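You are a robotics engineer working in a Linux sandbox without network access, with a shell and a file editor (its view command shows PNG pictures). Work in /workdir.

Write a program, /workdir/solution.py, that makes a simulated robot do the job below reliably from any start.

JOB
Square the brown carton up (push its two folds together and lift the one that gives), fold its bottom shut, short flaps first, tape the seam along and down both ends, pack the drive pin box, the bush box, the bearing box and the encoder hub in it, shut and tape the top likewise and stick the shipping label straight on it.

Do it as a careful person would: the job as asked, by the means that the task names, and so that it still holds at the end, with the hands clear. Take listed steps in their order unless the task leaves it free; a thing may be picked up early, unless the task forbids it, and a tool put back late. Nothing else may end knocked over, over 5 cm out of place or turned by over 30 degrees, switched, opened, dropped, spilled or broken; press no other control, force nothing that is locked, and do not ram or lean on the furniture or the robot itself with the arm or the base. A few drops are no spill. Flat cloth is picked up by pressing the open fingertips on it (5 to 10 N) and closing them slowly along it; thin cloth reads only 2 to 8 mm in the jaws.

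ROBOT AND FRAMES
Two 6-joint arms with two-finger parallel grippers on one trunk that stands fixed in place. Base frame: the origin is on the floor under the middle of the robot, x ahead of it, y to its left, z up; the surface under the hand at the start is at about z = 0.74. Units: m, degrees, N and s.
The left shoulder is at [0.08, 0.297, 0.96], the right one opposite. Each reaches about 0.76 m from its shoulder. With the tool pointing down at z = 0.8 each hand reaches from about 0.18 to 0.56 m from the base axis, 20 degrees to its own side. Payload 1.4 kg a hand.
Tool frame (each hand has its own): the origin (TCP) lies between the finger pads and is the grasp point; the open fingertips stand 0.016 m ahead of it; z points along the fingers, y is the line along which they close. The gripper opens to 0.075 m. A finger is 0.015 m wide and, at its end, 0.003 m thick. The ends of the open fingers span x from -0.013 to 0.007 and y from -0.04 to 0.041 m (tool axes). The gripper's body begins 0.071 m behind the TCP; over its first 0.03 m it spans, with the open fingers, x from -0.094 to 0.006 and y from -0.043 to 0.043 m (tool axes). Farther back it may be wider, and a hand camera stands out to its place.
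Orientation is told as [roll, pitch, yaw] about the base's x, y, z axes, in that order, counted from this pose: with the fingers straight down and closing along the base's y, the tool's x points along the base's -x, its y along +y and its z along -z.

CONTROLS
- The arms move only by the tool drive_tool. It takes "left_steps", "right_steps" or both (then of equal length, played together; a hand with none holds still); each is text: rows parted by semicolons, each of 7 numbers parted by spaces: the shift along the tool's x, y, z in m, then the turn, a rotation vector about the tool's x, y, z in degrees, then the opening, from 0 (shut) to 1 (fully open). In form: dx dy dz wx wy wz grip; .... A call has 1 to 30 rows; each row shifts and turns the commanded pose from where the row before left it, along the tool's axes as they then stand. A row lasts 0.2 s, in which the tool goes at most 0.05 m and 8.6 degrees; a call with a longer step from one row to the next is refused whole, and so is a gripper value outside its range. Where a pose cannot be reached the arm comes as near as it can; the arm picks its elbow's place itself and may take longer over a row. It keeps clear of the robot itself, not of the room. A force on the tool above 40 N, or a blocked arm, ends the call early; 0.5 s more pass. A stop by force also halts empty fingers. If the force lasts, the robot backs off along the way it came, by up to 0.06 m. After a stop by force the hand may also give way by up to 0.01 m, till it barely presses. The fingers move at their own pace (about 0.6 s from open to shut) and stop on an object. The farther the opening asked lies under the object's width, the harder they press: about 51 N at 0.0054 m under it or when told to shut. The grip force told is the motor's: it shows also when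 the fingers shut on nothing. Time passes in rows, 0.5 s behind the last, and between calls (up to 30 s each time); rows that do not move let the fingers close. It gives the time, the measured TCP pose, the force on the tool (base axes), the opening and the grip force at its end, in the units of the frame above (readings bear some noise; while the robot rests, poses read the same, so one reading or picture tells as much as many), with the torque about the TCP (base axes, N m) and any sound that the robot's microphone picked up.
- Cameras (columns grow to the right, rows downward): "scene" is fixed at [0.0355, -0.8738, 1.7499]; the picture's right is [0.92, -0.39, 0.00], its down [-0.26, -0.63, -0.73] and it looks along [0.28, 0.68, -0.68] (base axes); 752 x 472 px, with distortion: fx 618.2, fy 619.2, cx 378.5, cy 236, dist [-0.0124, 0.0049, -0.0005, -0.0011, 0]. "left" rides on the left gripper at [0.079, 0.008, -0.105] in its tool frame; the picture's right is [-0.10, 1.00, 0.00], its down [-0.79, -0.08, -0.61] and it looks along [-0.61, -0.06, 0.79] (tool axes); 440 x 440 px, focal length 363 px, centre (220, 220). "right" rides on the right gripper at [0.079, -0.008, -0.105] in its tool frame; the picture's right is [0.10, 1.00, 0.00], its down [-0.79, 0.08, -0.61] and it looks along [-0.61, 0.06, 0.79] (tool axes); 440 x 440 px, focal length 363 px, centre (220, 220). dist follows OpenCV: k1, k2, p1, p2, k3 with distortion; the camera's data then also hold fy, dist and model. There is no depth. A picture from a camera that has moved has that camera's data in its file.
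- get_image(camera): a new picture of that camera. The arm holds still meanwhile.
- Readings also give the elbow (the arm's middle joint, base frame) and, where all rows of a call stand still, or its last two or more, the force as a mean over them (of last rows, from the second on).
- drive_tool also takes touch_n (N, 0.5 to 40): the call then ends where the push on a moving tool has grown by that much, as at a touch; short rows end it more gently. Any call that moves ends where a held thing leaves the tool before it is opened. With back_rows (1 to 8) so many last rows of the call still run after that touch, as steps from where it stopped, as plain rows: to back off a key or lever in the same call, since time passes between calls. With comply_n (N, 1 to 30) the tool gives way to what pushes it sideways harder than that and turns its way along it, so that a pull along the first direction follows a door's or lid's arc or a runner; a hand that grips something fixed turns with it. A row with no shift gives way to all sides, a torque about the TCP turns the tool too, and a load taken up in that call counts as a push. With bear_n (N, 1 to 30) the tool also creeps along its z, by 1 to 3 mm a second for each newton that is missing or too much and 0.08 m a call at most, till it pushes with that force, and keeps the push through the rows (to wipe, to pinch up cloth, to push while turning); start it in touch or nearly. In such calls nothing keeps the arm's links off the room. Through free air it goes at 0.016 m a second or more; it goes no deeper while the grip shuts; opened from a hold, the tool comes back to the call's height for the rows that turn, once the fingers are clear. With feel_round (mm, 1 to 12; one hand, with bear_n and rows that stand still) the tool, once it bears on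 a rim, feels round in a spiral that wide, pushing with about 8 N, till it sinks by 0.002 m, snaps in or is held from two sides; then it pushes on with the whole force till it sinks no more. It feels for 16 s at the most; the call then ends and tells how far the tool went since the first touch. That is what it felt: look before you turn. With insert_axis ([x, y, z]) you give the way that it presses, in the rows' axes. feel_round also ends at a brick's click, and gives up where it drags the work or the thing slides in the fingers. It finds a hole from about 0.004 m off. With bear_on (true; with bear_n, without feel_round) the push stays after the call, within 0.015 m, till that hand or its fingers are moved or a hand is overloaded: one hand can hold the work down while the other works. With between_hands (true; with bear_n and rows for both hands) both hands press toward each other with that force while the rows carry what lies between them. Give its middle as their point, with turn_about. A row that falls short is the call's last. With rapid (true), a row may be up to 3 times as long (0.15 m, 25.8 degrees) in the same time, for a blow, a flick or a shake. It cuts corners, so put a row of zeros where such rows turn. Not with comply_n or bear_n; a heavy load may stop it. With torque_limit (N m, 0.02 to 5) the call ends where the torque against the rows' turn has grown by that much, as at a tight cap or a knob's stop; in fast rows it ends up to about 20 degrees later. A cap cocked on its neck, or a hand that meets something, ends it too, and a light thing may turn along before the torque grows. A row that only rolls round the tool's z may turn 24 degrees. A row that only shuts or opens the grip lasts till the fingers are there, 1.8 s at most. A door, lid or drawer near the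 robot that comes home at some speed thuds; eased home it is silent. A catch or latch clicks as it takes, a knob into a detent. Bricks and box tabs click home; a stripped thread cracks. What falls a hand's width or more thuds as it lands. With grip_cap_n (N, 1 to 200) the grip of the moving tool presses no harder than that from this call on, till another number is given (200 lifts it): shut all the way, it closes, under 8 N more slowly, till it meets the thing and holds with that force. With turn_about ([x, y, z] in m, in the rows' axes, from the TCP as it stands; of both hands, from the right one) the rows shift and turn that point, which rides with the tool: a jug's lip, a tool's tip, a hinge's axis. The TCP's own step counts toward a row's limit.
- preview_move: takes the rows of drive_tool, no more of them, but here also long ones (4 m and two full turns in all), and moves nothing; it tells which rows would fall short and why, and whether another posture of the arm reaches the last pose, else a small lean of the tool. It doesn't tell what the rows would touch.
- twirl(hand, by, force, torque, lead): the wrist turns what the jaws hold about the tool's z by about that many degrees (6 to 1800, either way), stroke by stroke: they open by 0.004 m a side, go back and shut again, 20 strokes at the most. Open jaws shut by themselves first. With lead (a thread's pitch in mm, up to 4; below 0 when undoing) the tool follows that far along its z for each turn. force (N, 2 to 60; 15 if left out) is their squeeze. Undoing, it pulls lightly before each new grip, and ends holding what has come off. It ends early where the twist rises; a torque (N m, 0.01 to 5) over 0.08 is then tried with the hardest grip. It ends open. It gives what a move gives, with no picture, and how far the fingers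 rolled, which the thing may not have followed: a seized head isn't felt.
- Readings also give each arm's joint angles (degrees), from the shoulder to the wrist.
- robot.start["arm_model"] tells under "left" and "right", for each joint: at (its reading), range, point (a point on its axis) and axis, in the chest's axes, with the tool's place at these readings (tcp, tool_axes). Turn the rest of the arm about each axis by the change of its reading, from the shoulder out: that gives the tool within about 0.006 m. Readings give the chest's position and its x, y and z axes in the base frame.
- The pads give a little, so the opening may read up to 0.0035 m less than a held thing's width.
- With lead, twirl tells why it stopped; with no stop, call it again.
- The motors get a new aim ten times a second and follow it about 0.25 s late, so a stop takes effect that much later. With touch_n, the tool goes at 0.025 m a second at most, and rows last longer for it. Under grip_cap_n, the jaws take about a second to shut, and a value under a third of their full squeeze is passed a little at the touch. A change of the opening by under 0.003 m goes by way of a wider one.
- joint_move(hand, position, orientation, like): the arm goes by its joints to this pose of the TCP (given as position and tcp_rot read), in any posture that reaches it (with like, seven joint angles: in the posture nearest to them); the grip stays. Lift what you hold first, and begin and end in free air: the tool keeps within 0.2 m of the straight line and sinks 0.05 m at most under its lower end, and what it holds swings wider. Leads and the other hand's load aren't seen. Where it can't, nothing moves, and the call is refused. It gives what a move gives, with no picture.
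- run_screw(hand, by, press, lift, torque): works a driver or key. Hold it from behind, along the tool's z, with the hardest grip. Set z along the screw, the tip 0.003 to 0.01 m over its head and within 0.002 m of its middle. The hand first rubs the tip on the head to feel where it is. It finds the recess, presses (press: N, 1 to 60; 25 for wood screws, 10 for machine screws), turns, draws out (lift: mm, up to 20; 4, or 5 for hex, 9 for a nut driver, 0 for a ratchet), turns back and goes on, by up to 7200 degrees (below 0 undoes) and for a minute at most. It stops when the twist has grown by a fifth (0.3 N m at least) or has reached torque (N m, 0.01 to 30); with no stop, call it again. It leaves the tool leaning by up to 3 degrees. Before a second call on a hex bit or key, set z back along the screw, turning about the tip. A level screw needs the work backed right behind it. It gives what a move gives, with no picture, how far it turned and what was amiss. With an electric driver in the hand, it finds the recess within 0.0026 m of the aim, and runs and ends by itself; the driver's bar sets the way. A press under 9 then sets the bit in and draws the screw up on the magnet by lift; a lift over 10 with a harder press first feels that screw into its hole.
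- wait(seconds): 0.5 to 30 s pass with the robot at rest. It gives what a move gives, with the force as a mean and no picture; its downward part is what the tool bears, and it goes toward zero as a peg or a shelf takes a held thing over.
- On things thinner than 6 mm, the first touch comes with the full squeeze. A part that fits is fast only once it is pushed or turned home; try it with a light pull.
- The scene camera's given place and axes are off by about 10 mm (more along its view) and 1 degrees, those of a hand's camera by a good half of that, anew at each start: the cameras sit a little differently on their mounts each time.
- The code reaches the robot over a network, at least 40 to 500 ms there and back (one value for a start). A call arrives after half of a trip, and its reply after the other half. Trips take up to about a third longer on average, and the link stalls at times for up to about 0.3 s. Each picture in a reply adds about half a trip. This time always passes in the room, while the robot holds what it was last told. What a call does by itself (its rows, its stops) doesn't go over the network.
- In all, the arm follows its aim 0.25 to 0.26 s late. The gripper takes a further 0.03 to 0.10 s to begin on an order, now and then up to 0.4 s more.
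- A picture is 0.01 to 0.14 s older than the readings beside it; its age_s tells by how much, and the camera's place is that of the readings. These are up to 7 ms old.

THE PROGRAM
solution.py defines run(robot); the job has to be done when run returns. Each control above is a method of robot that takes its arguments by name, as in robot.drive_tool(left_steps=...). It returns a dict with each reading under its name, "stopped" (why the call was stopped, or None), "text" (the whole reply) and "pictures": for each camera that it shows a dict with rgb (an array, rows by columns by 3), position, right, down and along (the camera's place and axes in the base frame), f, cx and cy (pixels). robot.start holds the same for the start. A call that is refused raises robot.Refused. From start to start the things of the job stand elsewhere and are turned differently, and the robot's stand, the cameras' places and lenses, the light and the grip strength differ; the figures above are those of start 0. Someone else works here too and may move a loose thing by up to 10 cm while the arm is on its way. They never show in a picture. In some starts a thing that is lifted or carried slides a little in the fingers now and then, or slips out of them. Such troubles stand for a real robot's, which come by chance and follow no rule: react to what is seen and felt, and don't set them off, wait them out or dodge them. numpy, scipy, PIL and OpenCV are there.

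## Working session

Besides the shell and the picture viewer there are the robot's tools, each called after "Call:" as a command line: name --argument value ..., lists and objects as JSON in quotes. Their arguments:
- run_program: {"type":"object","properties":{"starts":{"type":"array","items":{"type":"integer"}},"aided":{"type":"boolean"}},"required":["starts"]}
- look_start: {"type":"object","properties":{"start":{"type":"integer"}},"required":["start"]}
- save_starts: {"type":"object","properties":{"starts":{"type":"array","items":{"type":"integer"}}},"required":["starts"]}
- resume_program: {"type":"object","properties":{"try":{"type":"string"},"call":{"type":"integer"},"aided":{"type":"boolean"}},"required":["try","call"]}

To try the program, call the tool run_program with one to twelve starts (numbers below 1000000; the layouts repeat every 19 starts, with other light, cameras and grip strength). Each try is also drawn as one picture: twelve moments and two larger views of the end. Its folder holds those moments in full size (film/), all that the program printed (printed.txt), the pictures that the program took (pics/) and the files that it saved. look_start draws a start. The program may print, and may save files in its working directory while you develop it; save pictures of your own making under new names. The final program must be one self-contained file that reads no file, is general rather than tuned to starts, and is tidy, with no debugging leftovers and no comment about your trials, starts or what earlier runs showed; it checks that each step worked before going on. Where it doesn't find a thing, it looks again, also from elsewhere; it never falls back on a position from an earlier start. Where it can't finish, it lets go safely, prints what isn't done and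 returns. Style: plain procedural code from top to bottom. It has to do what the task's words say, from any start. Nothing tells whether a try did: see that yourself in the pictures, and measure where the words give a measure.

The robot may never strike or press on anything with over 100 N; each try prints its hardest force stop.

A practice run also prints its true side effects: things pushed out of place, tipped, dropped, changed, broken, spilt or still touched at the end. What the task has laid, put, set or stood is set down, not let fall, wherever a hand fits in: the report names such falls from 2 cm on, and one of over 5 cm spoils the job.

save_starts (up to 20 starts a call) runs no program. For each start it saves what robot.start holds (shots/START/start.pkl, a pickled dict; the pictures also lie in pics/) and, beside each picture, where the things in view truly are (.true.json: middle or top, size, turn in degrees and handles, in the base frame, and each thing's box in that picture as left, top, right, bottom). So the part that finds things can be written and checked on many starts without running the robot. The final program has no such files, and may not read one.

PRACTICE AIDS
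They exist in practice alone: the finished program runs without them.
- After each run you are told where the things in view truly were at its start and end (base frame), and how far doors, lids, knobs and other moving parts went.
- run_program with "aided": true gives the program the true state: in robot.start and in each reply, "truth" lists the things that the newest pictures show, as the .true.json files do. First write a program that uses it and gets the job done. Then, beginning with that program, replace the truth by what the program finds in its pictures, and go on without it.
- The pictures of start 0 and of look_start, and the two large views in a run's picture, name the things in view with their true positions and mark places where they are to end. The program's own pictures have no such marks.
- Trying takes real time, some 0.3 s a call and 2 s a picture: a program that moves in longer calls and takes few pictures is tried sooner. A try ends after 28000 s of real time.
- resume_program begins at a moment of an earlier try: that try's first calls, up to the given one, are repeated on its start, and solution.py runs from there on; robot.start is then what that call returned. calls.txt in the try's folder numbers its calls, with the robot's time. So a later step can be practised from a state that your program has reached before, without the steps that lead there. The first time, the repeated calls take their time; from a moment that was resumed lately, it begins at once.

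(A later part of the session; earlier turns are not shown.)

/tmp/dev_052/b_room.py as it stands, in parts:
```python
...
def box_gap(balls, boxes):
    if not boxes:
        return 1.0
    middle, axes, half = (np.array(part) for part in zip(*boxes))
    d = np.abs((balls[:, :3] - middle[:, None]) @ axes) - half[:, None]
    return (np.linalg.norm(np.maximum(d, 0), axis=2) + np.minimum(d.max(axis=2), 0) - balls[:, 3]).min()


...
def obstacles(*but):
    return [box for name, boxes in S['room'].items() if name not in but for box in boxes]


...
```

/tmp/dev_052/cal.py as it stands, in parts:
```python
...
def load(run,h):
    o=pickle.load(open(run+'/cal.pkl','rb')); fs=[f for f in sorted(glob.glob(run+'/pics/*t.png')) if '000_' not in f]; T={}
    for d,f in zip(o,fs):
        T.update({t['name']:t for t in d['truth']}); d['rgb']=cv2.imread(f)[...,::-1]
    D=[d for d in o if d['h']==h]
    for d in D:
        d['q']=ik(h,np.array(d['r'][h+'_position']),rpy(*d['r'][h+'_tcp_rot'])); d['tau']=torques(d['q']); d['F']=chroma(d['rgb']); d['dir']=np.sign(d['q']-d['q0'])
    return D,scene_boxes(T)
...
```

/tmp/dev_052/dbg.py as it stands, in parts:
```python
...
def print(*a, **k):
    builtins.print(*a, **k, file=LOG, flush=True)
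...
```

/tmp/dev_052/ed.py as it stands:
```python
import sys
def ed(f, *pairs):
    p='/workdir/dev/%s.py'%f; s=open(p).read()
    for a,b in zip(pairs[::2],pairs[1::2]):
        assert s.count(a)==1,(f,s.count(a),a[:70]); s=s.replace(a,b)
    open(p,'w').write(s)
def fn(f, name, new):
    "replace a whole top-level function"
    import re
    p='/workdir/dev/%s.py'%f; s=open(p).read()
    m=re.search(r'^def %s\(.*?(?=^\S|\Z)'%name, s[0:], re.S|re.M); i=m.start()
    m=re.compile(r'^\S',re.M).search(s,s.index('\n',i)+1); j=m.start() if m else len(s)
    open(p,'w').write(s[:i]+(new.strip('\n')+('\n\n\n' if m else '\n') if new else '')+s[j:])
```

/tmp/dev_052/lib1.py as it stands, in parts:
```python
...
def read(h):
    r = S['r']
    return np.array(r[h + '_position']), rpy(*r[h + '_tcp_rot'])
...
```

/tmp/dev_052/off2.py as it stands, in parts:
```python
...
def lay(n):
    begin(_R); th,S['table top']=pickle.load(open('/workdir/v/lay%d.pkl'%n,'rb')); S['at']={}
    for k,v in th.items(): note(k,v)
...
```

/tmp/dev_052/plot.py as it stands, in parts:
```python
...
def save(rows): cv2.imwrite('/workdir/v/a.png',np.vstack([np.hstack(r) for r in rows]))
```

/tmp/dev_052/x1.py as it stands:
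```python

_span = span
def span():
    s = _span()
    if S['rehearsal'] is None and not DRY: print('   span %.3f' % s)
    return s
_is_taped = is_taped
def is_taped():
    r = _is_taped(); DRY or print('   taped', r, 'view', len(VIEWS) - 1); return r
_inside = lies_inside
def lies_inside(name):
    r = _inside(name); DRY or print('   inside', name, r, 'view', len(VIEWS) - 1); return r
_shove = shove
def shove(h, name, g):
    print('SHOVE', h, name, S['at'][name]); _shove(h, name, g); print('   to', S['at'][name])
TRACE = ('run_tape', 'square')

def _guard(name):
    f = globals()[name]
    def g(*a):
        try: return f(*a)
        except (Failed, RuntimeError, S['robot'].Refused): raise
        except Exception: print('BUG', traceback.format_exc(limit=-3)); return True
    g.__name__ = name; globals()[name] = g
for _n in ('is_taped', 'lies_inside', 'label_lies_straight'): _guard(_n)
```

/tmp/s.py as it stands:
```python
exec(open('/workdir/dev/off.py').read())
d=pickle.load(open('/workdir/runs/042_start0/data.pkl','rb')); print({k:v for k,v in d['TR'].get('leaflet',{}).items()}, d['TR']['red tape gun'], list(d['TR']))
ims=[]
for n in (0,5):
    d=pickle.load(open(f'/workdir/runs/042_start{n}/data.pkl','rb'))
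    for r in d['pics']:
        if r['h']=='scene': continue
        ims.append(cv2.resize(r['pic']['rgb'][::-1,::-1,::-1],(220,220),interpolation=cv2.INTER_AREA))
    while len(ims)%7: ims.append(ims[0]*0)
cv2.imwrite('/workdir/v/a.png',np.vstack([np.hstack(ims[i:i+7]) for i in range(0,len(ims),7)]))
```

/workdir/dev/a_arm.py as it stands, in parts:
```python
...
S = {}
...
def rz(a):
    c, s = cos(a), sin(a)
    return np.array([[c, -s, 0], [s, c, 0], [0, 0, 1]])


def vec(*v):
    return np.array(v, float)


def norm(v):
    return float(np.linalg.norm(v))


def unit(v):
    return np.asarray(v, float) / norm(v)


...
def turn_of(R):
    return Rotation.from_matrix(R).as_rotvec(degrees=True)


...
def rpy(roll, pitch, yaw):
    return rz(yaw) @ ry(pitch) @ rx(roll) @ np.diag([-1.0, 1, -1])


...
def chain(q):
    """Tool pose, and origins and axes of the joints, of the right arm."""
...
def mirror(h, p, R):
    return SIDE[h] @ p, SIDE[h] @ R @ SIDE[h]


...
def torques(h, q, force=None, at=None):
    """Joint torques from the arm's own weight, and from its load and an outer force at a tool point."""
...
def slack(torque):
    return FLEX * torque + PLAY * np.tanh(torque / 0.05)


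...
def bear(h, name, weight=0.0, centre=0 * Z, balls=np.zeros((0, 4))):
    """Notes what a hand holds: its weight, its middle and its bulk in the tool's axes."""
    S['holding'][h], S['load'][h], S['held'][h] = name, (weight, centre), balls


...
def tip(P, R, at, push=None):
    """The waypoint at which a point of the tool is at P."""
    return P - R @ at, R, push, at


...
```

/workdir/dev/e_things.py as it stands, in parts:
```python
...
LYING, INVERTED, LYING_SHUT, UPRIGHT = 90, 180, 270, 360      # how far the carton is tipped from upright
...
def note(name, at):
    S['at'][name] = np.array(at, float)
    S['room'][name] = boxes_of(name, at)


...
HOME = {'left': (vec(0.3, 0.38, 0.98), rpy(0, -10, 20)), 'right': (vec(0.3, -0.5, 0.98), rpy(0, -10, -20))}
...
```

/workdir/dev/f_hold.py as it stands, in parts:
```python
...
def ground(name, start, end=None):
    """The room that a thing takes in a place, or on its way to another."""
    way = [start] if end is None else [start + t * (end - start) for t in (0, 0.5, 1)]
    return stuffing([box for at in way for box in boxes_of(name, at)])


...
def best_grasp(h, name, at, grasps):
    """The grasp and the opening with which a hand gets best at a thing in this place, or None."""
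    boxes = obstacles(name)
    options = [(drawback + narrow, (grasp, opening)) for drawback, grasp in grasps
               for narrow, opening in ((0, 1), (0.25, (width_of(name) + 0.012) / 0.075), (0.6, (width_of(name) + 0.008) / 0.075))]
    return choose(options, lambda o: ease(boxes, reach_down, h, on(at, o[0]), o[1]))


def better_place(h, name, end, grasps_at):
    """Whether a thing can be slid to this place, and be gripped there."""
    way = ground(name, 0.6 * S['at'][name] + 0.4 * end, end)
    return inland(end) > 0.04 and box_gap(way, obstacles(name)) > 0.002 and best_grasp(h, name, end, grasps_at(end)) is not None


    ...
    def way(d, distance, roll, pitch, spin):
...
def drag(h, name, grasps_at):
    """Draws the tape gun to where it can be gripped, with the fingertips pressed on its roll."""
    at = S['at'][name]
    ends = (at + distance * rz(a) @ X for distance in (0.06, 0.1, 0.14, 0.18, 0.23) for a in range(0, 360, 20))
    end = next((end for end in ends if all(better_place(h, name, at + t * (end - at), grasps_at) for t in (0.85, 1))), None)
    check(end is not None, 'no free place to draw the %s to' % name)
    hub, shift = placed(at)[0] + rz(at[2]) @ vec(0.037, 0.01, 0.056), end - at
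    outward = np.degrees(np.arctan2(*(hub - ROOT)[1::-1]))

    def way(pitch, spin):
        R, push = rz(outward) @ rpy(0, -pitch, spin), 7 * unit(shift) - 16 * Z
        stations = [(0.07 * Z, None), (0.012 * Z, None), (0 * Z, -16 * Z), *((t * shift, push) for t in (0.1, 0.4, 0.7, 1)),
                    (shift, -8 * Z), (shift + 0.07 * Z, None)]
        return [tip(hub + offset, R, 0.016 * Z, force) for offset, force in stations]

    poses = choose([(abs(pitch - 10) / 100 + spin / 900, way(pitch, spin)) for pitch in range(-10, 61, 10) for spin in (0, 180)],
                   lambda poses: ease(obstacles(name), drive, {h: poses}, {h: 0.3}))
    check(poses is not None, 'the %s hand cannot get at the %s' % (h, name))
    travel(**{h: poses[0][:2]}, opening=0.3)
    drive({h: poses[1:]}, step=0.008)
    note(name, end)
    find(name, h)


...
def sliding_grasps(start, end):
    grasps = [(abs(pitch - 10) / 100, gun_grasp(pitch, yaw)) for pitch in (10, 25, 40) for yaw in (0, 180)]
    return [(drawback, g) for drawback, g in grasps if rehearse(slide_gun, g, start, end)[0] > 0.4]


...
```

```bash
cd /workdir; cat > /tmp/q9.py <<'E'
exec(open('/workdir/dev/off2.py').read())
lay(1); d=pickle.load(open('/workdir/runs/052_start20/ck_05.pkl','rb')); S.update(d['S']); S['zone']=d['zone']
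at=vec(0.418,-0.18,31.5)
S['tipped']=INVERTED; note('carton',[*at,88,100,100,90,90,0,0,0,0]); bear('right',None); S['goal']['right']=HOME['right']
for yaw in (93,120):
  print(yaw, '     ', ' '.join('%3d'%(100*x) for x in np.arange(0.25,0.6,0.03)))
  for y in np.arange(-0.42,-0.72,-0.03):
    row=[]
    for x in np.arange(0.25,0.6,0.03):
      e=vec(x,y,yaw); note('tape gun',e); G=sliding_grasps(e,S['park'])
      ok=best_grasp('right','tape gun',e,G) is not None; g=box_gap(ground('tape gun',e),obstacles('tape gun'))
      row.append(('G' if ok else 's' if G else '.')+('x' if g<0.01 else ' ')+' ')
    print('%.2f    '%y,' '.join(row))
E
OMP_NUM_THREADS=1 timeout 100 python3 /tmp/q9.py
```

```text
93        25  28  31  34  37  40  43  46  49  52  55  58
-0.42     G   G   Gx  Gx  Gx  Gx  Gx  Gx  Gx  sx  .   .x 
-0.45     G   G   G   Gx  Gx  Gx  Gx  Gx  .   .   .   .x 
-0.48     G   G   G   G   Gx  Gx  Gx  s   .   .   .   .x 
-0.51     G   G   G   G   G   G   s   .   .   .   .   .x 
-0.54     G   G   G   G   G   s   .   .   .   .   .   .x 
-0.57     G   G   G   G   s   .   .   .   .   .   .   .x 
-0.60     G   G   s   .   .   .   .   .   .   .   .   .x 
-0.63     s   s   .   .   .   .   .   .   .   .   .   .x 
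-0.66     .   .   .   .   .   .   .   .   .   .   .   .  
-0.69     .   .   .   .   .   .   .   .   .   .   .   .  
120        25  28  31  34  37  40  43  46  49  52  55  58
-0.42     .   G   G   G   G   Gx  Gx  .x  .x  .x  .x  .x 
-0.45     .   G   G   G   G   Gx  sx  .x  .x  .x  .   .x 
-0.48     .   G   G   G   G   s   .x  .x  .   .   .   .  
-0.51     .   G   G   G   s   .   .   .   .   .   .   .  
-0.54     G   G   G   G   s   .   .   .   .   .   .   .  
-0.57     G   G   s   .   .   .   .   .   .   .   .   .  
-0.60     G   s   .   .   .   .   .   .   .   .   .   .  
-0.63     .   .   .   .   .   .   .   .   .   .   .   .  
-0.66     .   .   .   .   .   .   .   .   .   .   .   .  
-0.69     .   .   .   .   .   .   .   .   .   .   .   .  
```

```bash
cd /workdir; cat > /tmp/p10.py <<'E'
exec(open('/workdir/dev/ed.py').read())
ed('f_hold', "for distance in (0.06, 0.1, 0.14, 0.18, 0.23) for a in range(0, 360, 20))", "for distance in np.arange(0.06, 0.4, 0.03) for a in range(0, 360, 10))",
 "for t in (0.85, 1))), None)", "for t in (0.9, 1))), None)", "box_gap(way, obstacles(name)) > 0.002", "box_gap(way, obstacles(name)) > 0.006")
E
python3 /tmp/p10.py; OMP_NUM_THREADS=1 timeout 100 python3 /tmp/q8.py; cat > dev/x3.py <<'E'

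_drag = drag
def drag(h, name, g):
    print('DRAG', h, name, S['at'][name]); _drag(h, name, g); print('   to', S['at'][name])
STOP = 6
TRACE = ('run_tape', 'drag', 'hold_shut')
E
./B dev/dbg2.py dev/x1.py dev/x3.py
```

```text
[  0.586  -0.488 120.   ] the right hand cannot get at the tape gun 1s
    tool [ 0.311 -0.143 -0.94 ] [-0.853  0.394 -0.342]
[ 0.55  -0.557 93.   ] -> [ 0.381 -0.495 93.   ] 1s
  grasp ok [ 0.381 -0.495 93.   ]
    tool [ 0.438 -0.24  -0.866] [-0.759  0.416 -0.5  ]
[  0.6   -0.62 103.  ] -> [  0.34  -0.47 103.  ] 1s
  grasp ok [  0.34  -0.47 103.  ]
    tool [ 0.156 -0.076 -0.985] [-0.884  0.433 -0.174]
[  0.5  -0.5 160. ] -> [  0.404  -0.385 160.   ] 1s
  grasp ok [  0.404  -0.385 160.   ]
  grasp ok [  0.45  -0.6  -90.  ]
    tool [ 0.108 -0.136 -0.985] [-0.614  0.77  -0.174]
[  0.3   -0.55 170.  ] -> [  0.346  -0.511 170.   ] 0s
  grasp ok [  0.346  -0.511 170.   ]
    tool [ 0.351 -0.356 -0.866] [-0.608  0.617 -0.5  ]
[ 0.42 -0.72 35.  ] -> [ 0.39  -0.668 35.   ] 0s
  grasp ok [ 0.39  -0.668 35.   ]
```

```bash
cd /workdir; cat > /tmp/p10.py <<'E'
exec(open('/workdir/dev/ed.py').read())
ed('f_hold', """        R, push = rz(outward) @ rpy(0, -pitch, spin), 7 * unit(shift) - 16 * Z
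        stations = [(0.07 * Z, None), (0.012 * Z, None), (0 * Z, -16 * Z), *((t * shift, push) for t in (0.1, 0.4, 0.7, 1)),
                    (shift, -8 * Z), (shift + 0.07 * Z, None)]
        return [tip(hub + offset, R, 0.016 * Z, force) for offset, force in stations]
""", """        stations = [(0, 0.07, None), (0, 0.012, None), (0, 0, -16 * Z), *((t, 0, 7 * unit(shift) - 16 * Z) for t in (0.1, 0.4, 0.7, 1)),
                    (1, 0, -8 * Z), (1, 0.07, None)]
        return [tip(hub + t * shift + z * Z, rz(outward) @ rpy(0, 80 * t * norm(shift) - pitch, 0) @ rz(spin), 0.016 * Z, force)
                for t, z, force in stations]
""", "abs(pitch - 10) / 100 + spin / 900, way(pitch, spin)) for pitch in range(-10, 61, 10) for spin in (0, 180)]", "abs(pitch - 20) / 100 + abs(spin) / 900, way(pitch, spin)) for pitch in range(0, 61, 10) for spin in range(-90, 91, 45)]")
E
python3 /tmp/p10.py; OMP_NUM_THREADS=1 timeout 100 python3 /tmp/q8.py; ./B dev/dbg2.py dev/x1.py dev/x3.py
```

```text
    tool [ 0.325 -0.105 -0.94 ] [-0.894  0.289 -0.342]
[  0.586  -0.488 120.   ] -> [  0.316  -0.488 120.   ] 1s
  grasp ok [  0.316  -0.488 120.   ]
    tool [ 0.311 -0.143 -0.94 ] [-0.853  0.394 -0.342]
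[ 0.55  -0.557 93.   ] -> [ 0.381 -0.495 93.   ] 1s
  grasp ok [ 0.381 -0.495 93.   ]
    tool [ 0.438 -0.24  -0.866] [-0.877 -0.326 -0.354]
[  0.6   -0.62 103.  ] -> [  0.34  -0.47 103.  ] 1s
  grasp ok [  0.34  -0.47 103.  ]
    tool [ 0.307 -0.15  -0.94 ] [-0.844  0.413 -0.342]
[  0.5  -0.5 160. ] -> [  0.404  -0.385 160.   ] 1s
  grasp ok [  0.404  -0.385 160.   ]
  grasp ok [  0.45  -0.6  -90.  ]
    tool [ 0.213 -0.268 -0.94 ] [-0.967  0.079 -0.242]
[  0.3   -0.55 170.  ] -> [  0.346  -0.511 170.   ] 0s
  grasp ok [  0.346  -0.511 170.   ]
    tool [ 0.24  -0.244 -0.94 ] [-0.97  -0.023 -0.242]
[ 0.42 -0.72 35.  ] -> [ 0.39  -0.668 35.   ] 0s
  grasp ok [ 0.39  -0.668 35.   ]
```

Call:
resume_program --try "052_start21" --call 180 --aided true

```text
start 21: the program ran to its end; ended at 862 s after 234 calls; force stops 0; side effects: none; picture: runs/053_start21/film.png
truly, at the start (base frame, m): brown carton middle [0.375, -0.115, 0.742], turned -90.0 degrees; drive pin box middle [0.365, 0.185, 0.755], turned -93.0 degrees; brown carton inside top [0.33, -0.115, 0.828], turned -90.0 degrees; bush box middle [0.272, 0.239, 0.755], turned -76.0 degrees; bearing box middle [0.265, 0.133, 0.75], turned 45.0 degrees; encoder hub middle [0.307, 0.041, 0.753], turned 57.0 degrees; shipping label middle [0.49, 0.13, 0.815], turned -90.0 degrees; brown carton left bottom flap middle [0.285, -0.08, 0.749], turned to 0.0 degrees (shut 90.0, open 0.0); brown carton front bottom flap middle [0.281, -0.115, 0.742], turned to 0.0 degrees (shut 90.0, open 0.0); brown carton left wall middle [0.375, -0.08, 0.749], turned to 2.0 degrees (shut 90.0, open 0.0); label feeder middle [0.516, 0.13, 0.777], turned -90.0 degrees; brown carton back bottom flap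 middle [0.281, -0.285, 0.752], turned to 0.0 degrees (shut 90.0, open 0.0); brown carton left top flap middle [0.465, -0.08, 0.749], turned to 0.0 degrees (shut 90.0, open 0.0); brown carton back wall middle [0.375, -0.285, 0.752], turned to 178.0 degrees (shut 90.0, open 0.0); brown carton front top flap middle [0.469, -0.115, 0.742], turned to 0.0 degrees (shut 90.0, open 0.0); brown carton right bottom flap middle [0.285, -0.32, 0.745], turned to -0.0 degrees (shut 90.0, open 0.0)
truly, at the end (base frame, m): brown carton middle [0.331, 0.018, 0.876], turned -131.0 degrees; bush box middle [0.269, 0.251, 0.755], turned -87.0 degrees; bearing box middle [0.227, 0.193, 0.75], turned 30.0 degrees; brown carton right wall middle [0.315, -0.133, 0.876], turned to 87.9 degrees (shut 90.0, open 0.0); brown carton right bottom flap middle [0.344, -0.101, 0.921], turned to 92.9 degrees (shut 90.0, open 0.0); brown carton right top flap middle [0.315, -0.132, 0.787], turned to 1.2 degrees (shut 90.0, open 0.0); brown carton back bottom flap middle [0.436, -0.081, 0.959], turned to 42.6 degrees (shut 90.0, open 0.0); brown carton back wall middle [0.458, -0.1, 0.876], turned to 92.1 degrees (shut 90.0, open 0.0); brown carton front bottom flap middle [0.355, -0.003, 0.956], turned to 47.8 degrees (shut 90.0, open 0.0); brown carton back top flap middle [0.458, -0.1, 0.783], turned to 0.7 degrees (shut 90.0, open 0.0); brown carton front top flap middle [0.331, 0.018, 0.783], turned to -0.6 degrees (shut 90.0, open 0.0); red tape gun middle [0.345, -0.649, 0.769], turned 35.0 degrees
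truly, parts that move: brown carton left bottom flap turns from 90 (shut) to 0 (open) degrees: 0 at the start, 0 to 162.2 on the way, 97.5 at the end; brown carton front bottom flap turns from 90 (shut) to 0 (open) degrees: 0 at the start, 0 to 90.7 on the way, 47.8 at the end; brown carton left wall turns from 90 (shut) to 0 (open) degrees: 2 at the start, 2 to 135 on the way, 87.9 at the end; brown carton back bottom flap turns from 90 (shut) to 0 (open) degrees: 0 at the start, -1.4 to 90.4 on the way, 42.6 at the end; brown carton left top flap turns from 90 (shut) to 0 (open) degrees: 0 at the start, -0.3 to 1.5 on the way, -0.3 at the end; brown carton back wall turns from 90 (shut) to 0 (open) degrees: 178 at the start, 45 to 178 on the way, 92.1 at the end; brown carton front top flap turns from 90 (shut) to 0 (open) degrees: 0 at the start, -0.6 to 4.4 on the way, -0.6 at the end; brown carton right bottom flap turns from 90 (shut) to 0 (open) degrees: -0 at the start, -0 to 162 on the way, 92.9 at the end
```

```bash
cd /workdir; ls -la --time-style=full-iso runs/053_start21 | cut -c30- | head -20; ./G 53 21 RESUME 90 170
```

```text
 4096 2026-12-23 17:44:23.633263577 +0000 .
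 4096 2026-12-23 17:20:43.081263577 +0000 ..
 8728 1970-01-01 00:00:00.000000000 +0000 calls.txt
 4096 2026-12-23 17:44:23.521263577 +0000 film
38784 1970-01-01 00:00:00.000000000 +0000 film.png
 5718 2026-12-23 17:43:40.561263577 +0000 log.txt
 4096 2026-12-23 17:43:34.552438988 +0000 pics
    0 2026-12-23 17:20:43.777307485 +0000 printed.txt
03904 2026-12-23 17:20:43.087579185 +0000 solution.py
 4096 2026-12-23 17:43:34.609263577 +0000 views
RESUME ../052_start21/ck_05.pkl 341.1 341.1
== shut_and_tape t341 cpu1 call 180
 still [0, 1] 0.022 err (5,2,0)
 see carton [2, 3] ok [ 0.419 -0.168 31.43 ] moved (-3,-6,1) err (2,-2,0) 151/8 0.005 [92, 100, 100, 90, 90, 0, 1, 7, 0] wall 89 bot 101,95,91,90 top 0,0,4,1
== fetch_gun t386 cpu3 call 202
 see tape gun [4] ok [ 0.351 -0.648 34.647] moved (-2,-1,0) err (9,0,1) 102/10 
 >> call 213 fetch_gun:1976 stopped in row 21 (right hand): the held thing left the tool
fetch gun: stopped in row 21 (right hand): the held thing left the tool
 see tape gun [5] NO [ 0.443 -0.501 34.647] moved (0,0,0) err (101,147,1) 0/154 
 see tape gun [5, 6] ok [ 0.555 -0.585 80.66 ] moved (113,-84,46) err (213,63,-43) 109/13 
DRAG right tape gun [ 0.555 -0.585 80.66 ]
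 drag:1292 c225 F [0, 1, 4] [0, 0, -2]
 see tape gun [7] ok [ 0.496 -0.458 79.189] moved (16,-3,-1) err (7,2,1) 104/0 
 to [ 0.496 -0.458 79.189]
 see tape gun [8] ok [ 0.497 -0.459 78.563] moved (1,-1,-1) err (8,1,1) 56/25 
 see tape gun [9] ok [ 0.35  -0.648 35.898] moved (-0,2,1) err (9,0,1) 74/17 
 see tape gun [10] ok [ 0.348 -0.649 35.225] moved (-2,-2,-1) err (7,-1,0) 100/10 
 run_tape:1648 c257 F [0, 0, 6] [2, -1, -4]
 run_tape:1649 c258 F [-1, 0, 4] [4, -2, -4]
 run_tape:1650 c259 F [0, 0, 5] [-2, 0, -6]
 run_tape:1651 c260 F [0, 0, 5] [2, 0, -4]
 run_tape:1652 c261 F [1, 1, 5] [4, -3, -2]
 run_tape:1653 c262 F [1, 1, 0] [3, 0, -2]
 run_tape:1654 c263 F [-4, 2, -1] [3, 0, -3]
 run_tape:1655 c264 F [-3, 2, -1] [3, 0, -4]
 run_tape:1656 c265 F [-2, 1, 1] [0, -4, -5]
 run_tape:1657 c266 F [-1, 0, -1] [0, -4, -4]
 run_tape:1659 c267 F [-2, 1, 2] [1, -4, -5]
 run_tape:1659 c268 F [-1, 1, 1] [2, -4, -6]
 run_tape:1659 c269 F [-2, 1, 0] [2, -6, -5]
 run_tape:1659 c270 F [-2, 1, 2] [2, -6, -6]
 >> call 271 run_tape:1659 right hand out of reach: row 1 (row 1: the arm would meet the other arm; short by 0.004 m and 0.0 degrees)
 run_tape:1659 c272 F [-1, 0, 1] [1, -2, -4]
 >> call 273 run_tape:1659 right hand out of reach: row 3 (row 3: the arm would meet the other arm; short by 0.003 m and 1.0 degrees)
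 run_tape:1659 c274 F [-1, -1, 0] [1, -2, -3]
 >> call 275 run_tape:1662 right hand out of reach: row 3 (row 3: the arm would meet the other arm; short by 0.003 m and 1.0 degrees)
 run_tape:1662 c276 F [-2, 0, 0] [-1, -2, -3]
 run_tape:1663 c277 F [-1, 0, 0] [0, 0, -2]
 run_tape:1665 c278 F [-1, 0, 0] [0, 0, -1]
 run_tape:1666 c279 F [-2, 0, 0] [2, -3, -3]
 run_tape:1667 c280 F [-2, 1, 0] [0, 0, -6]
 run_tape:1668 c281 F [4, -1, 0] [-3, 0, -6]
 run_tape:1669 c282 F [2, -1, 0] [0, 0, -3]
 see tape gun [11] ok [ 0.352 -0.649 35.627] moved (2,1,1) err (7,0,1) 103/8 
 see carton [12, 13] NO [ 0.419 -0.168 31.43 ] moved (0,0,0) err (120,-228,1) 1/238 0.651 [92, 100, 100, 90, 90, 0, 1, 7, 0] wall 88 bot 98,93,43,44 top 1,0,0,1
 see carton [12, 13, 14] NO [ 0.419 -0.168 31.43 ] moved (0,0,0) err (120,-228,1) 1/367 0.638 [92, 100, 100, 90, 90, 0, 1, 7, 0] wall 88 bot 98,93,43,44 top 1,0,0,1
 see carton [12, 13, 14, 15] NO [ 0.419 -0.168 31.43 ] moved (0,0,0) err (120,-228,1) 1/504 0.731 [92, 100, 100, 90, 90, 0, 1, 7, 0] wall 88 bot 98,93,43,44 top 1,0,0,1
 see carton [12, 13, 14, 15, 16] NO [ 0.419 -0.168 31.43 ] moved (0,0,0) err (120,-228,1) 5/730 0.745 [92, 100, 100, 90, 90, 0, 1, 7, 0] wall 88 bot 98,93,43,44 top 1,0,0
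 see carton [12, 13, 14, 15, 16, 17] NO [ 0.419 -0.168 31.43 ] moved (0,0,0) err (167,-144,31) 7/1703 0.770 [92, 100, 100, 90, 90, 0, 1, 7, 0] wall 88 bot 98,93,45,54 top
shut and tape: the carton is not to be seen
 see carton [33, 34] NO [ 0.419 -0.168 31.43 ] moved (0,0,0) err (167,-144,31) 0/197 0.702 [92, 100, 100, 90, 90, 0, 1, 7, 0] wall 88 bot 98,93,45,54 top -0,1,1,0
 see carton [33, 34, 35] NO [ 0.419 -0.168 31.43 ] moved (0,0,0) err (167,-144,31) 0/291 0.645 [92, 100, 100, 90, 90, 0, 1, 7, 0] wall 88 bot 98,93,45,54 top -0,1,1,0
 see carton [33, 34, 35, 36] NO [ 0.419 -0.168 31.43 ] moved (0,0,0) err (167,-144,31) 0/414 0.709 [92, 100, 100, 90, 90, 0, 1, 7, 0] wall 88 bot 98,93,45,54 top -0,1,1,0
 see carton [33, 34, 35, 36, 37] NO [ 0.419 -0.168 31.43 ] moved (0,0,0) err (167,-144,31) 0/609 0.730 [92, 100, 100, 90, 90, 0, 1, 7, 0] wall 88 bot 98,93,45,54 top -0,1
the right hand finds no place to look from
Traceback (most recent call last):
 File "solution.py", line 962, in look_at
 travel(**{h: viewpoint(h, target, distance, side)}, opening=None if S['holding'][h] else 1)
 ~~~~~~^^^^^^^^^^^^^^^^^^^^^^^^^^^^^^^^^^^^^^^^^^^^^^^^^^^^^^^^^^^^^^^^^^^^^^^^^^^^^^^^^^^^^
 File "solution.py", line 454, in travel
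 drive({h: way}, {h: wide}, step=0.049 * pace, swing=8.5 * pace)
 ~~~~~^^^^^^^^^^^^^^^^^^^^^^^^^^^^^^^^^^^^^^^^^^^^^^^^^^^^^^^^^^
 File "solution.py", line 2180, in drive
 _drive(paths, *a, **k)
 ~~~~~~^^^^^^^^^^^^^^^^
 File "solution.py", line 296, in drive
 S['reply'] = S['robot'].drive_tool(**{h + '_steps': '; '.join(lines[h]) for h in paths})
 ~~~~~~~~~~~~~~~~~~~~~^^^^^^^^^^^^^^^^^^^^^^^^^^^^^^^^^^^^^^^^^^^^^^^^^^^^^^
 File "solution.py", line 2144, in g
 if not DRY and (r.get('time_s', 0) > 1900 or r.get('time_s', 0) > S.get('since', 0) + 520): raise RuntimeError('too long')
 ^^^^^^^^^^^^^^^^^^^^^^^^^^^^^^
RuntimeError: too long

END t857 cpu95
```

```bash
cd /workdir; ls --time-style=+%T -l runs/053_start21/views | awk '{print $7,$6}' | head -22 | tr '\n' ' '; ls runs/053_start21/film; grep -A22 "see tape gun" runs/052_start25/log.txt | grep run_tape | head -14 | cut -c1-80; python3 -c "
from PIL import Image
import glob
fs=sorted(glob.glob('runs/053_start21/film/*.png'))
ims=[Image.open(f).convert('RGB') for f in fs]; print(ims[0].size)
W=Image.new('RGB',(600*3,400*2))
for i,m in enumerate(ims[-6:]): W.paste(m.resize((600,400)),(600*(i%3),400*(i//3)))
W.save('/tmp/g.png')"; sed -n '213,216p;224,227p;256,258p;262p;270p;282p' runs/053_start21/calls.txt; head -3 runs/053_start21/calls.txt
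```

```text
  000.pkl 17:28:46 001.pkl 17:28:49 002.pkl 17:29:39 003.pkl 17:29:49 004.pkl 17:30:13 005.pkl 17:31:05 006.pkl 17:31:22 007.pkl 17:32:12 008.pkl 17:32:30 009.pkl 17:33:18 010.pkl 17:33:41 011.pkl 17:37:03 012.pkl 17:37:13 013.pkl 17:37:24 014.pkl 17:37:37 015.pkl 17:37:54 016.pkl 17:38:07 017.pkl 17:38:29 018.pkl 17:38:35 019.pkl 17:38:39 020.pkl 17:38:45 00_0s.png
01_39s.png
02_62s.png
03_103s.png
04_142s.png
05_206s.png
06_267s.png
07_376s.png
08_466s.png
09_645s.png
10_759s.png
11_862s.png
      run_tape:1598 c235 F [1, 0, 15] [3, -1, -4]
      run_tape:1599 c236 F [1, 1, 16] [6, -7, -4]
  >> call 237 run_tape:1600 heard: rip
      run_tape:1600 c237 F [2, -1, 15] [2, -3, -5]
  >> call 238 run_tape:1601 heard: rip
      run_tape:1601 c238 F [2, -2, 14] [3, -1, 4]
  >> call 239 run_tape:1602 heard: rip, rip
      run_tape:1602 c239 F [2, -1, 15] [2, -1, 4]
      run_tape:1603 c240 F [1, 0, -1] [2, -1, 4]
      run_tape:1604 c241 F [-1, 0, 1] [2, 0, 3]
      run_tape:1605 c242 F [-2, 6, 15] [2, -1, 5]
  >> call 243 run_tape:1606 heard: rip, rip, rip, rip
      run_tape:1606 c243 F [-2, 4, 16] [0, -3, 3]
  >> call 244 run_tape:1607 heard: rip
(640, 400)
213 412.0 s drive_tool
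214 412.9 s joint_move
215 414.1 s drive_tool
216 417.2 s drive_tool
224 443.0 s drive_tool
225 447.9 s drive_tool
226 453.4 s drive_tool
227 454.6 s wait
256 517.7 s drive_tool
257 519.5 s drive_tool
258 522.3 s drive_tool
262 532.9 s drive_tool
270 548.3 s drive_tool
282 570.4 s drive_tool
1 2.5 s drive_tool
2 6.2 s drive_tool
3 7.3 s wait
```

View /tmp/g.png

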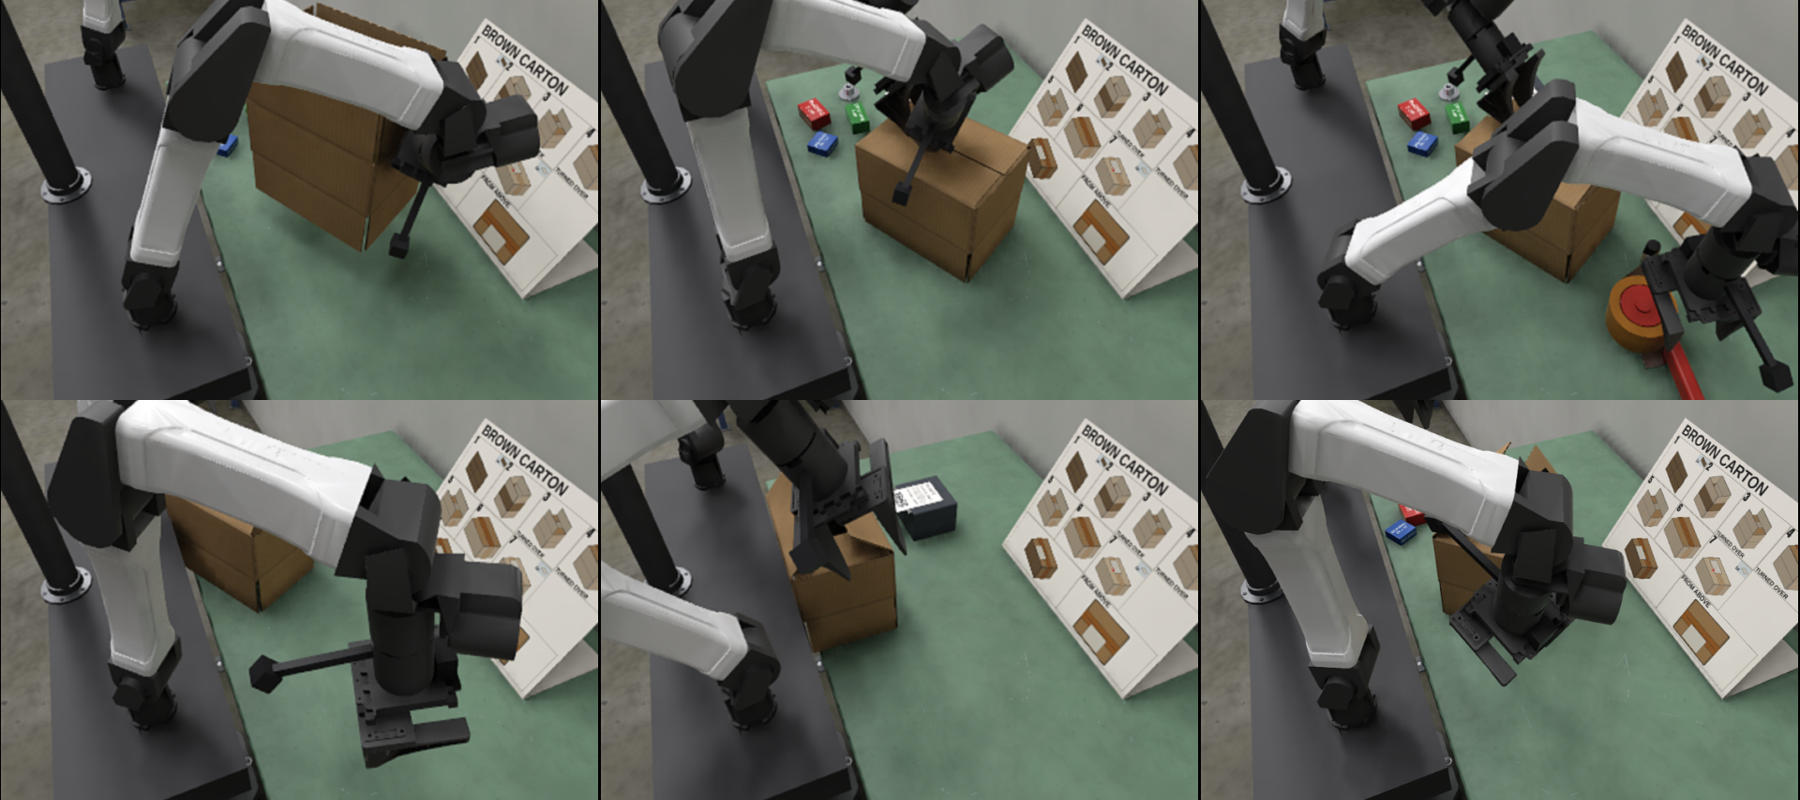

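```bash
cd /workdir; cat > /tmp/q10.py <<'E'
exec(open('/workdir/dev/off2.py').read())
import glob
lay(1)
for run,n in ((53,21),(52,26),(52,20),(52,34),(52,29)):
    print('---',run,n); os.system("grep -h '>> call.*\(stopped\|short\)' /workdir/runs/0%d_start%d/log.txt | cut -c1-90"%(run,n))
    out={'left':[],'right':[]}
    for f in sorted(glob.glob('/workdir/runs/0%d_start%d/views/*.pkl'%(run,n)))[(0 if run==53 else 20):(18 if run==53 else 62)]:
        v,st=pickle.load(open(f,'rb')); h=v['hand']; S.update(st['S'])
        q=v['joints']; own,load,_=torques(h,q); q=q-slack(own+load)
        p,R=mirror(h,*chain(q)[:2]); ps,Rs=st['S']['sent'][h]
        out[h].append('t%.0f:%.0f,%.0f,%.0f/%.1f'%(v['t'],*(1000*(p-ps)),norm(turn_of(Rs.T@R))))
    for h in out: print(h,' '.join(out[h]))
E
OMP_NUM_THREADS=1 timeout 100 python3 /tmp/q10.py 2>&1 | grep -v Warn
```

```text
  print('---',run,n); os.system("grep -h '>> call.*\(stopped\|short\)' /workdir/runs/0%d_start%d/log.txt | cut -c1-90"%(run,n))
  >> call 213 fetch_gun:1976 stopped in row 21 (right hand): the held thing left the tool;
  >> call 271 run_tape:1659 right hand out of reach, approached as far as the arm can: row
  >> call 273 run_tape:1659 right hand out of reach, approached as far as the arm can: row
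  >> call 275 run_tape:1662 right hand out of reach, approached as far as the arm can: row
  >> call 174 fold_long:1570 stopped in row 4 (left hand): the held thing left the tool; t
  >> call 191 reach_down:1203 stopped in row 4 (right hand): the force on the tool passed 
  >> call 221 run_tape:1607 right hand out of reach, approached as far as the arm can: row
  >> call 228 withdraw:1789 right hand out of reach, approached as far as the arm can: row
  >> call 195 pinch:1508 stopped in row 3 (left hand): the held thing left the tool; the c
  >> call 261 run_tape:1609 right hand out of reach, approached as far as the arm can: row
  >> call 428 pack:1996 heard: thud | stopped in row 14 (right hand): the held thing left 
  >> call 505 pack:1996 heard: thud | stopped in row 20 (right hand): the held thing left 
--- 53 21
left t353:-3,-3,0/1.2 t596:11,-9,-5/15.7 t612:6,-8,0/15.0 t631:-0,-0,17/15.7 t646:35,-31,-54/15.7
right t354:-2,0,-0/0.9 t382:-0,2,1/0.8 t386:0,3,1/0.8 t399:-3,1,2/0.8 t422:2,3,-1/1.1 t429:-0,2,-1/1.2 t455:-2,1,-2/0.8 t463:1,-2,2/0.9 t484:1,-1,-2/0.7 t496:-2,1,1/1.3 t590:2,0,-3/0.4 t604:2,2,0/0.8 t623:-1,6,-1/3.6
--- 52 26
left t174:-0,3,1/0.9 t186:-2,-0,2/0.7 t226:2,2,-2/1.5 t248:-2,-0,-2/0.9 t270:0,-0,-3/1.4 t288:-1,-3,1/1.0 t321:0,1,-1/0.9 t338:-3,1,1/0.9 t513:12,-9,-2/15.0 t527:4,-8,1/13.9 t541:10,-10,7/14.1 t553:33,-33,-53/15.1 t557:25,-28,-23/14.2 t560:26,-29,5/15.4 t564:30,-33,-24/15.6 t567:22,-30,3/14.5 t570:23,-25,30/13.9 t574:25,-25,48/14.2 t580:25,-30,24/14.9
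right t167:-2,2,-2/0.3 t179:-1,2,-1/0.8 t188:-3,1,1/0.7 t232:0,3,2/1.1 t249:-2,-0,-0/0.7 t276:2,3,3/1.0 t290:1,-1,0/1.1 t327:-2,3,1/0.4 t340:-1,-1,-1/1.5 t370:4,5,-1/9.3 t374:-2,2,2/8.9 t383:10,32,-42/7.4 t402:-1,-1,0/1.0 t416:1,-1,-3/1.0 t418:2,1,-1/0.8 t507:0,1,-4/0.4 t521:1,1,-0/0.7 t533:-1,0,-1/0.5 t590:1,-2,0/1.2 t600:-2,-1,-1/0.8 t604:2,0,-0/0.8 t609:0,-1,-0/0.9 t614:-1,2,-1/0.6
--- 52 20
left t145:-1,-0,-3/0.6 t174:-2,2,1/0.9 t186:-1,1,0/0.6 t225:1,1,-0/1.0 t244:-0,1,-2/1.0 t265:1,-5,-2/0.9 t286:-1,0,-1/1.3 t316:-0,1,-4/0.9 t336:-3,-3,2/1.1 t475:3,-2,-2/1.5 t483:-2,-1,-1/1.1 t611:0,-1,-3/1.2 t639:1,-0,-3/1.4 t646:-0,-0,-3/0.9 t674:3,-1,-3/1.6
right t151:-0,-1,3/0.6 t168:2,-3,3/0.6 t179:-3,-1,-0/0.7 t187:-1,-1,2/0.7 t230:2,-1,0/0.6 t245:-1,1,-0/0.9 t272:1,-2,3/0.7 t288:0,-3,-1/1.1 t323:-4,-0,0/1.1 t337:-0,-2,-2/0.8 t364:2,1,2/0.8 t369:1,3,1/0.8 t378:-3,-1,0/0.9 t462:-9,-16,25/2.0 t480:-5,-9,18/3.1 t486:-7,-8,17/3.3 t490:-11,-15,19/3.4 t500:-5,-13,21/3.9 t505:-5,-9,15/3.1 t518:-11,-16,29/2.5 t606:-6,-16,25/2.6 t621:-5,-6,19/3.3 t624:-8,-9,19/2.0 t643:-5,-8,19/3.2 t650:-7,-11,20/3.2 t654:-8,-12,20/2.7 t678:-4,-7,19/3.0
--- 52 34
left t155:2,1,-2/0.4 t159:2,-1,3/0.6 t177:0,2,2/0.3 t182:1,0,0/1.0 t202:0,-2,1/0.8 t230:1,2,3/1.3 t242:-2,1,1/0.8 t283:2,-1,-0/1.2 t301:-2,-0,-1/1.0 t321:1,-0,-2/1.1 t340:-4,1,1/0.9 t373:3,1,-2/0.9 t394:-3,-0,-1/0.9 t552:-1,1,-1/1.2 t559:-0,1,-2/1.0 t682:2,1,-2/1.2 t706:-1,-1,-2/0.8 t725:3,-0,-1/0.8
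right t209:-1,0,1/0.8 t224:1,1,-3/0.2 t235:-1,2,-2/1.0 t243:1,-0,3/0.7 t288:1,2,0/1.0 t302:-1,-1,-2/0.6 t328:2,1,2/0.7 t341:1,-3,1/1.2 t384:-3,1,-0/1.1 t395:-3,-0,-0/0.9 t424:1,1,2/0.9 t428:-3,2,-0/0.3 t437:-6,-2,3/1.0 t540:-1,1,-6/0.6 t556:1,3,0/0.9 t562:-2,3,-1/1.0 t566:1,1,-0/0.8 t576:1,-1,2/0.9 t581:-1,1,-1/1.2 t594:-1,2,1/0.9 t677:-2,1,-5/0.7 t690:0,3,2/0.6 t694:-4,3,-0/1.0 t708:0,0,1/1.3
--- 52 29
left t168:-0,-0,-2/1.0 t185:-3,-1,-4/1.2 t230:2,-1,-2/0.9 t250:-1,-1,-2/1.0 t273:-2,-2,-1/0.9 t296:-1,2,0/0.9 t329:2,-0,-0/0.7 t350:-2,-1,1/1.1 t489:3,-1,-2/0.8 t517:-1,-1,-1/0.9 t537:1,-1,1/0.9 t559:-1,0,1/1.1 t580:2,-1,4/1.1 t598:-0,-3,2/0.7 t627:-0,-1,0/0.5 t690:-1,4,3/1.1 t707:2,1,-1/0.8 t722:-2,1,3/0.8 t726:0,2,2/0.6
right t162:0,1,-2/0.4 t173:-1,2,-0/1.0 t186:-3,0,2/0.9 t234:2,2,0/1.0 t251:-2,1,1/1.0 t280:2,4,3/0.9 t297:-1,-0,1/0.9 t336:1,1,3/1.1 t351:-1,0,-0/1.1 t381:2,2,2/0.9 t386:1,4,1/1.0 t398:-2,-0,2/1.1 t484:1,2,-3/0.6 t498:-0,4,1/0.9 t503:2,2,2/0.8 t518:-2,1,2/1.1 t544:2,3,2/1.3 t560:0,2,3/0.9 t586:3,1,2/1.2 t644:4,-0,2/1.2 t662:-3,-1,-2/1.9 t676:4,0,3/1.1 t713:3,-2,3/0.9
```

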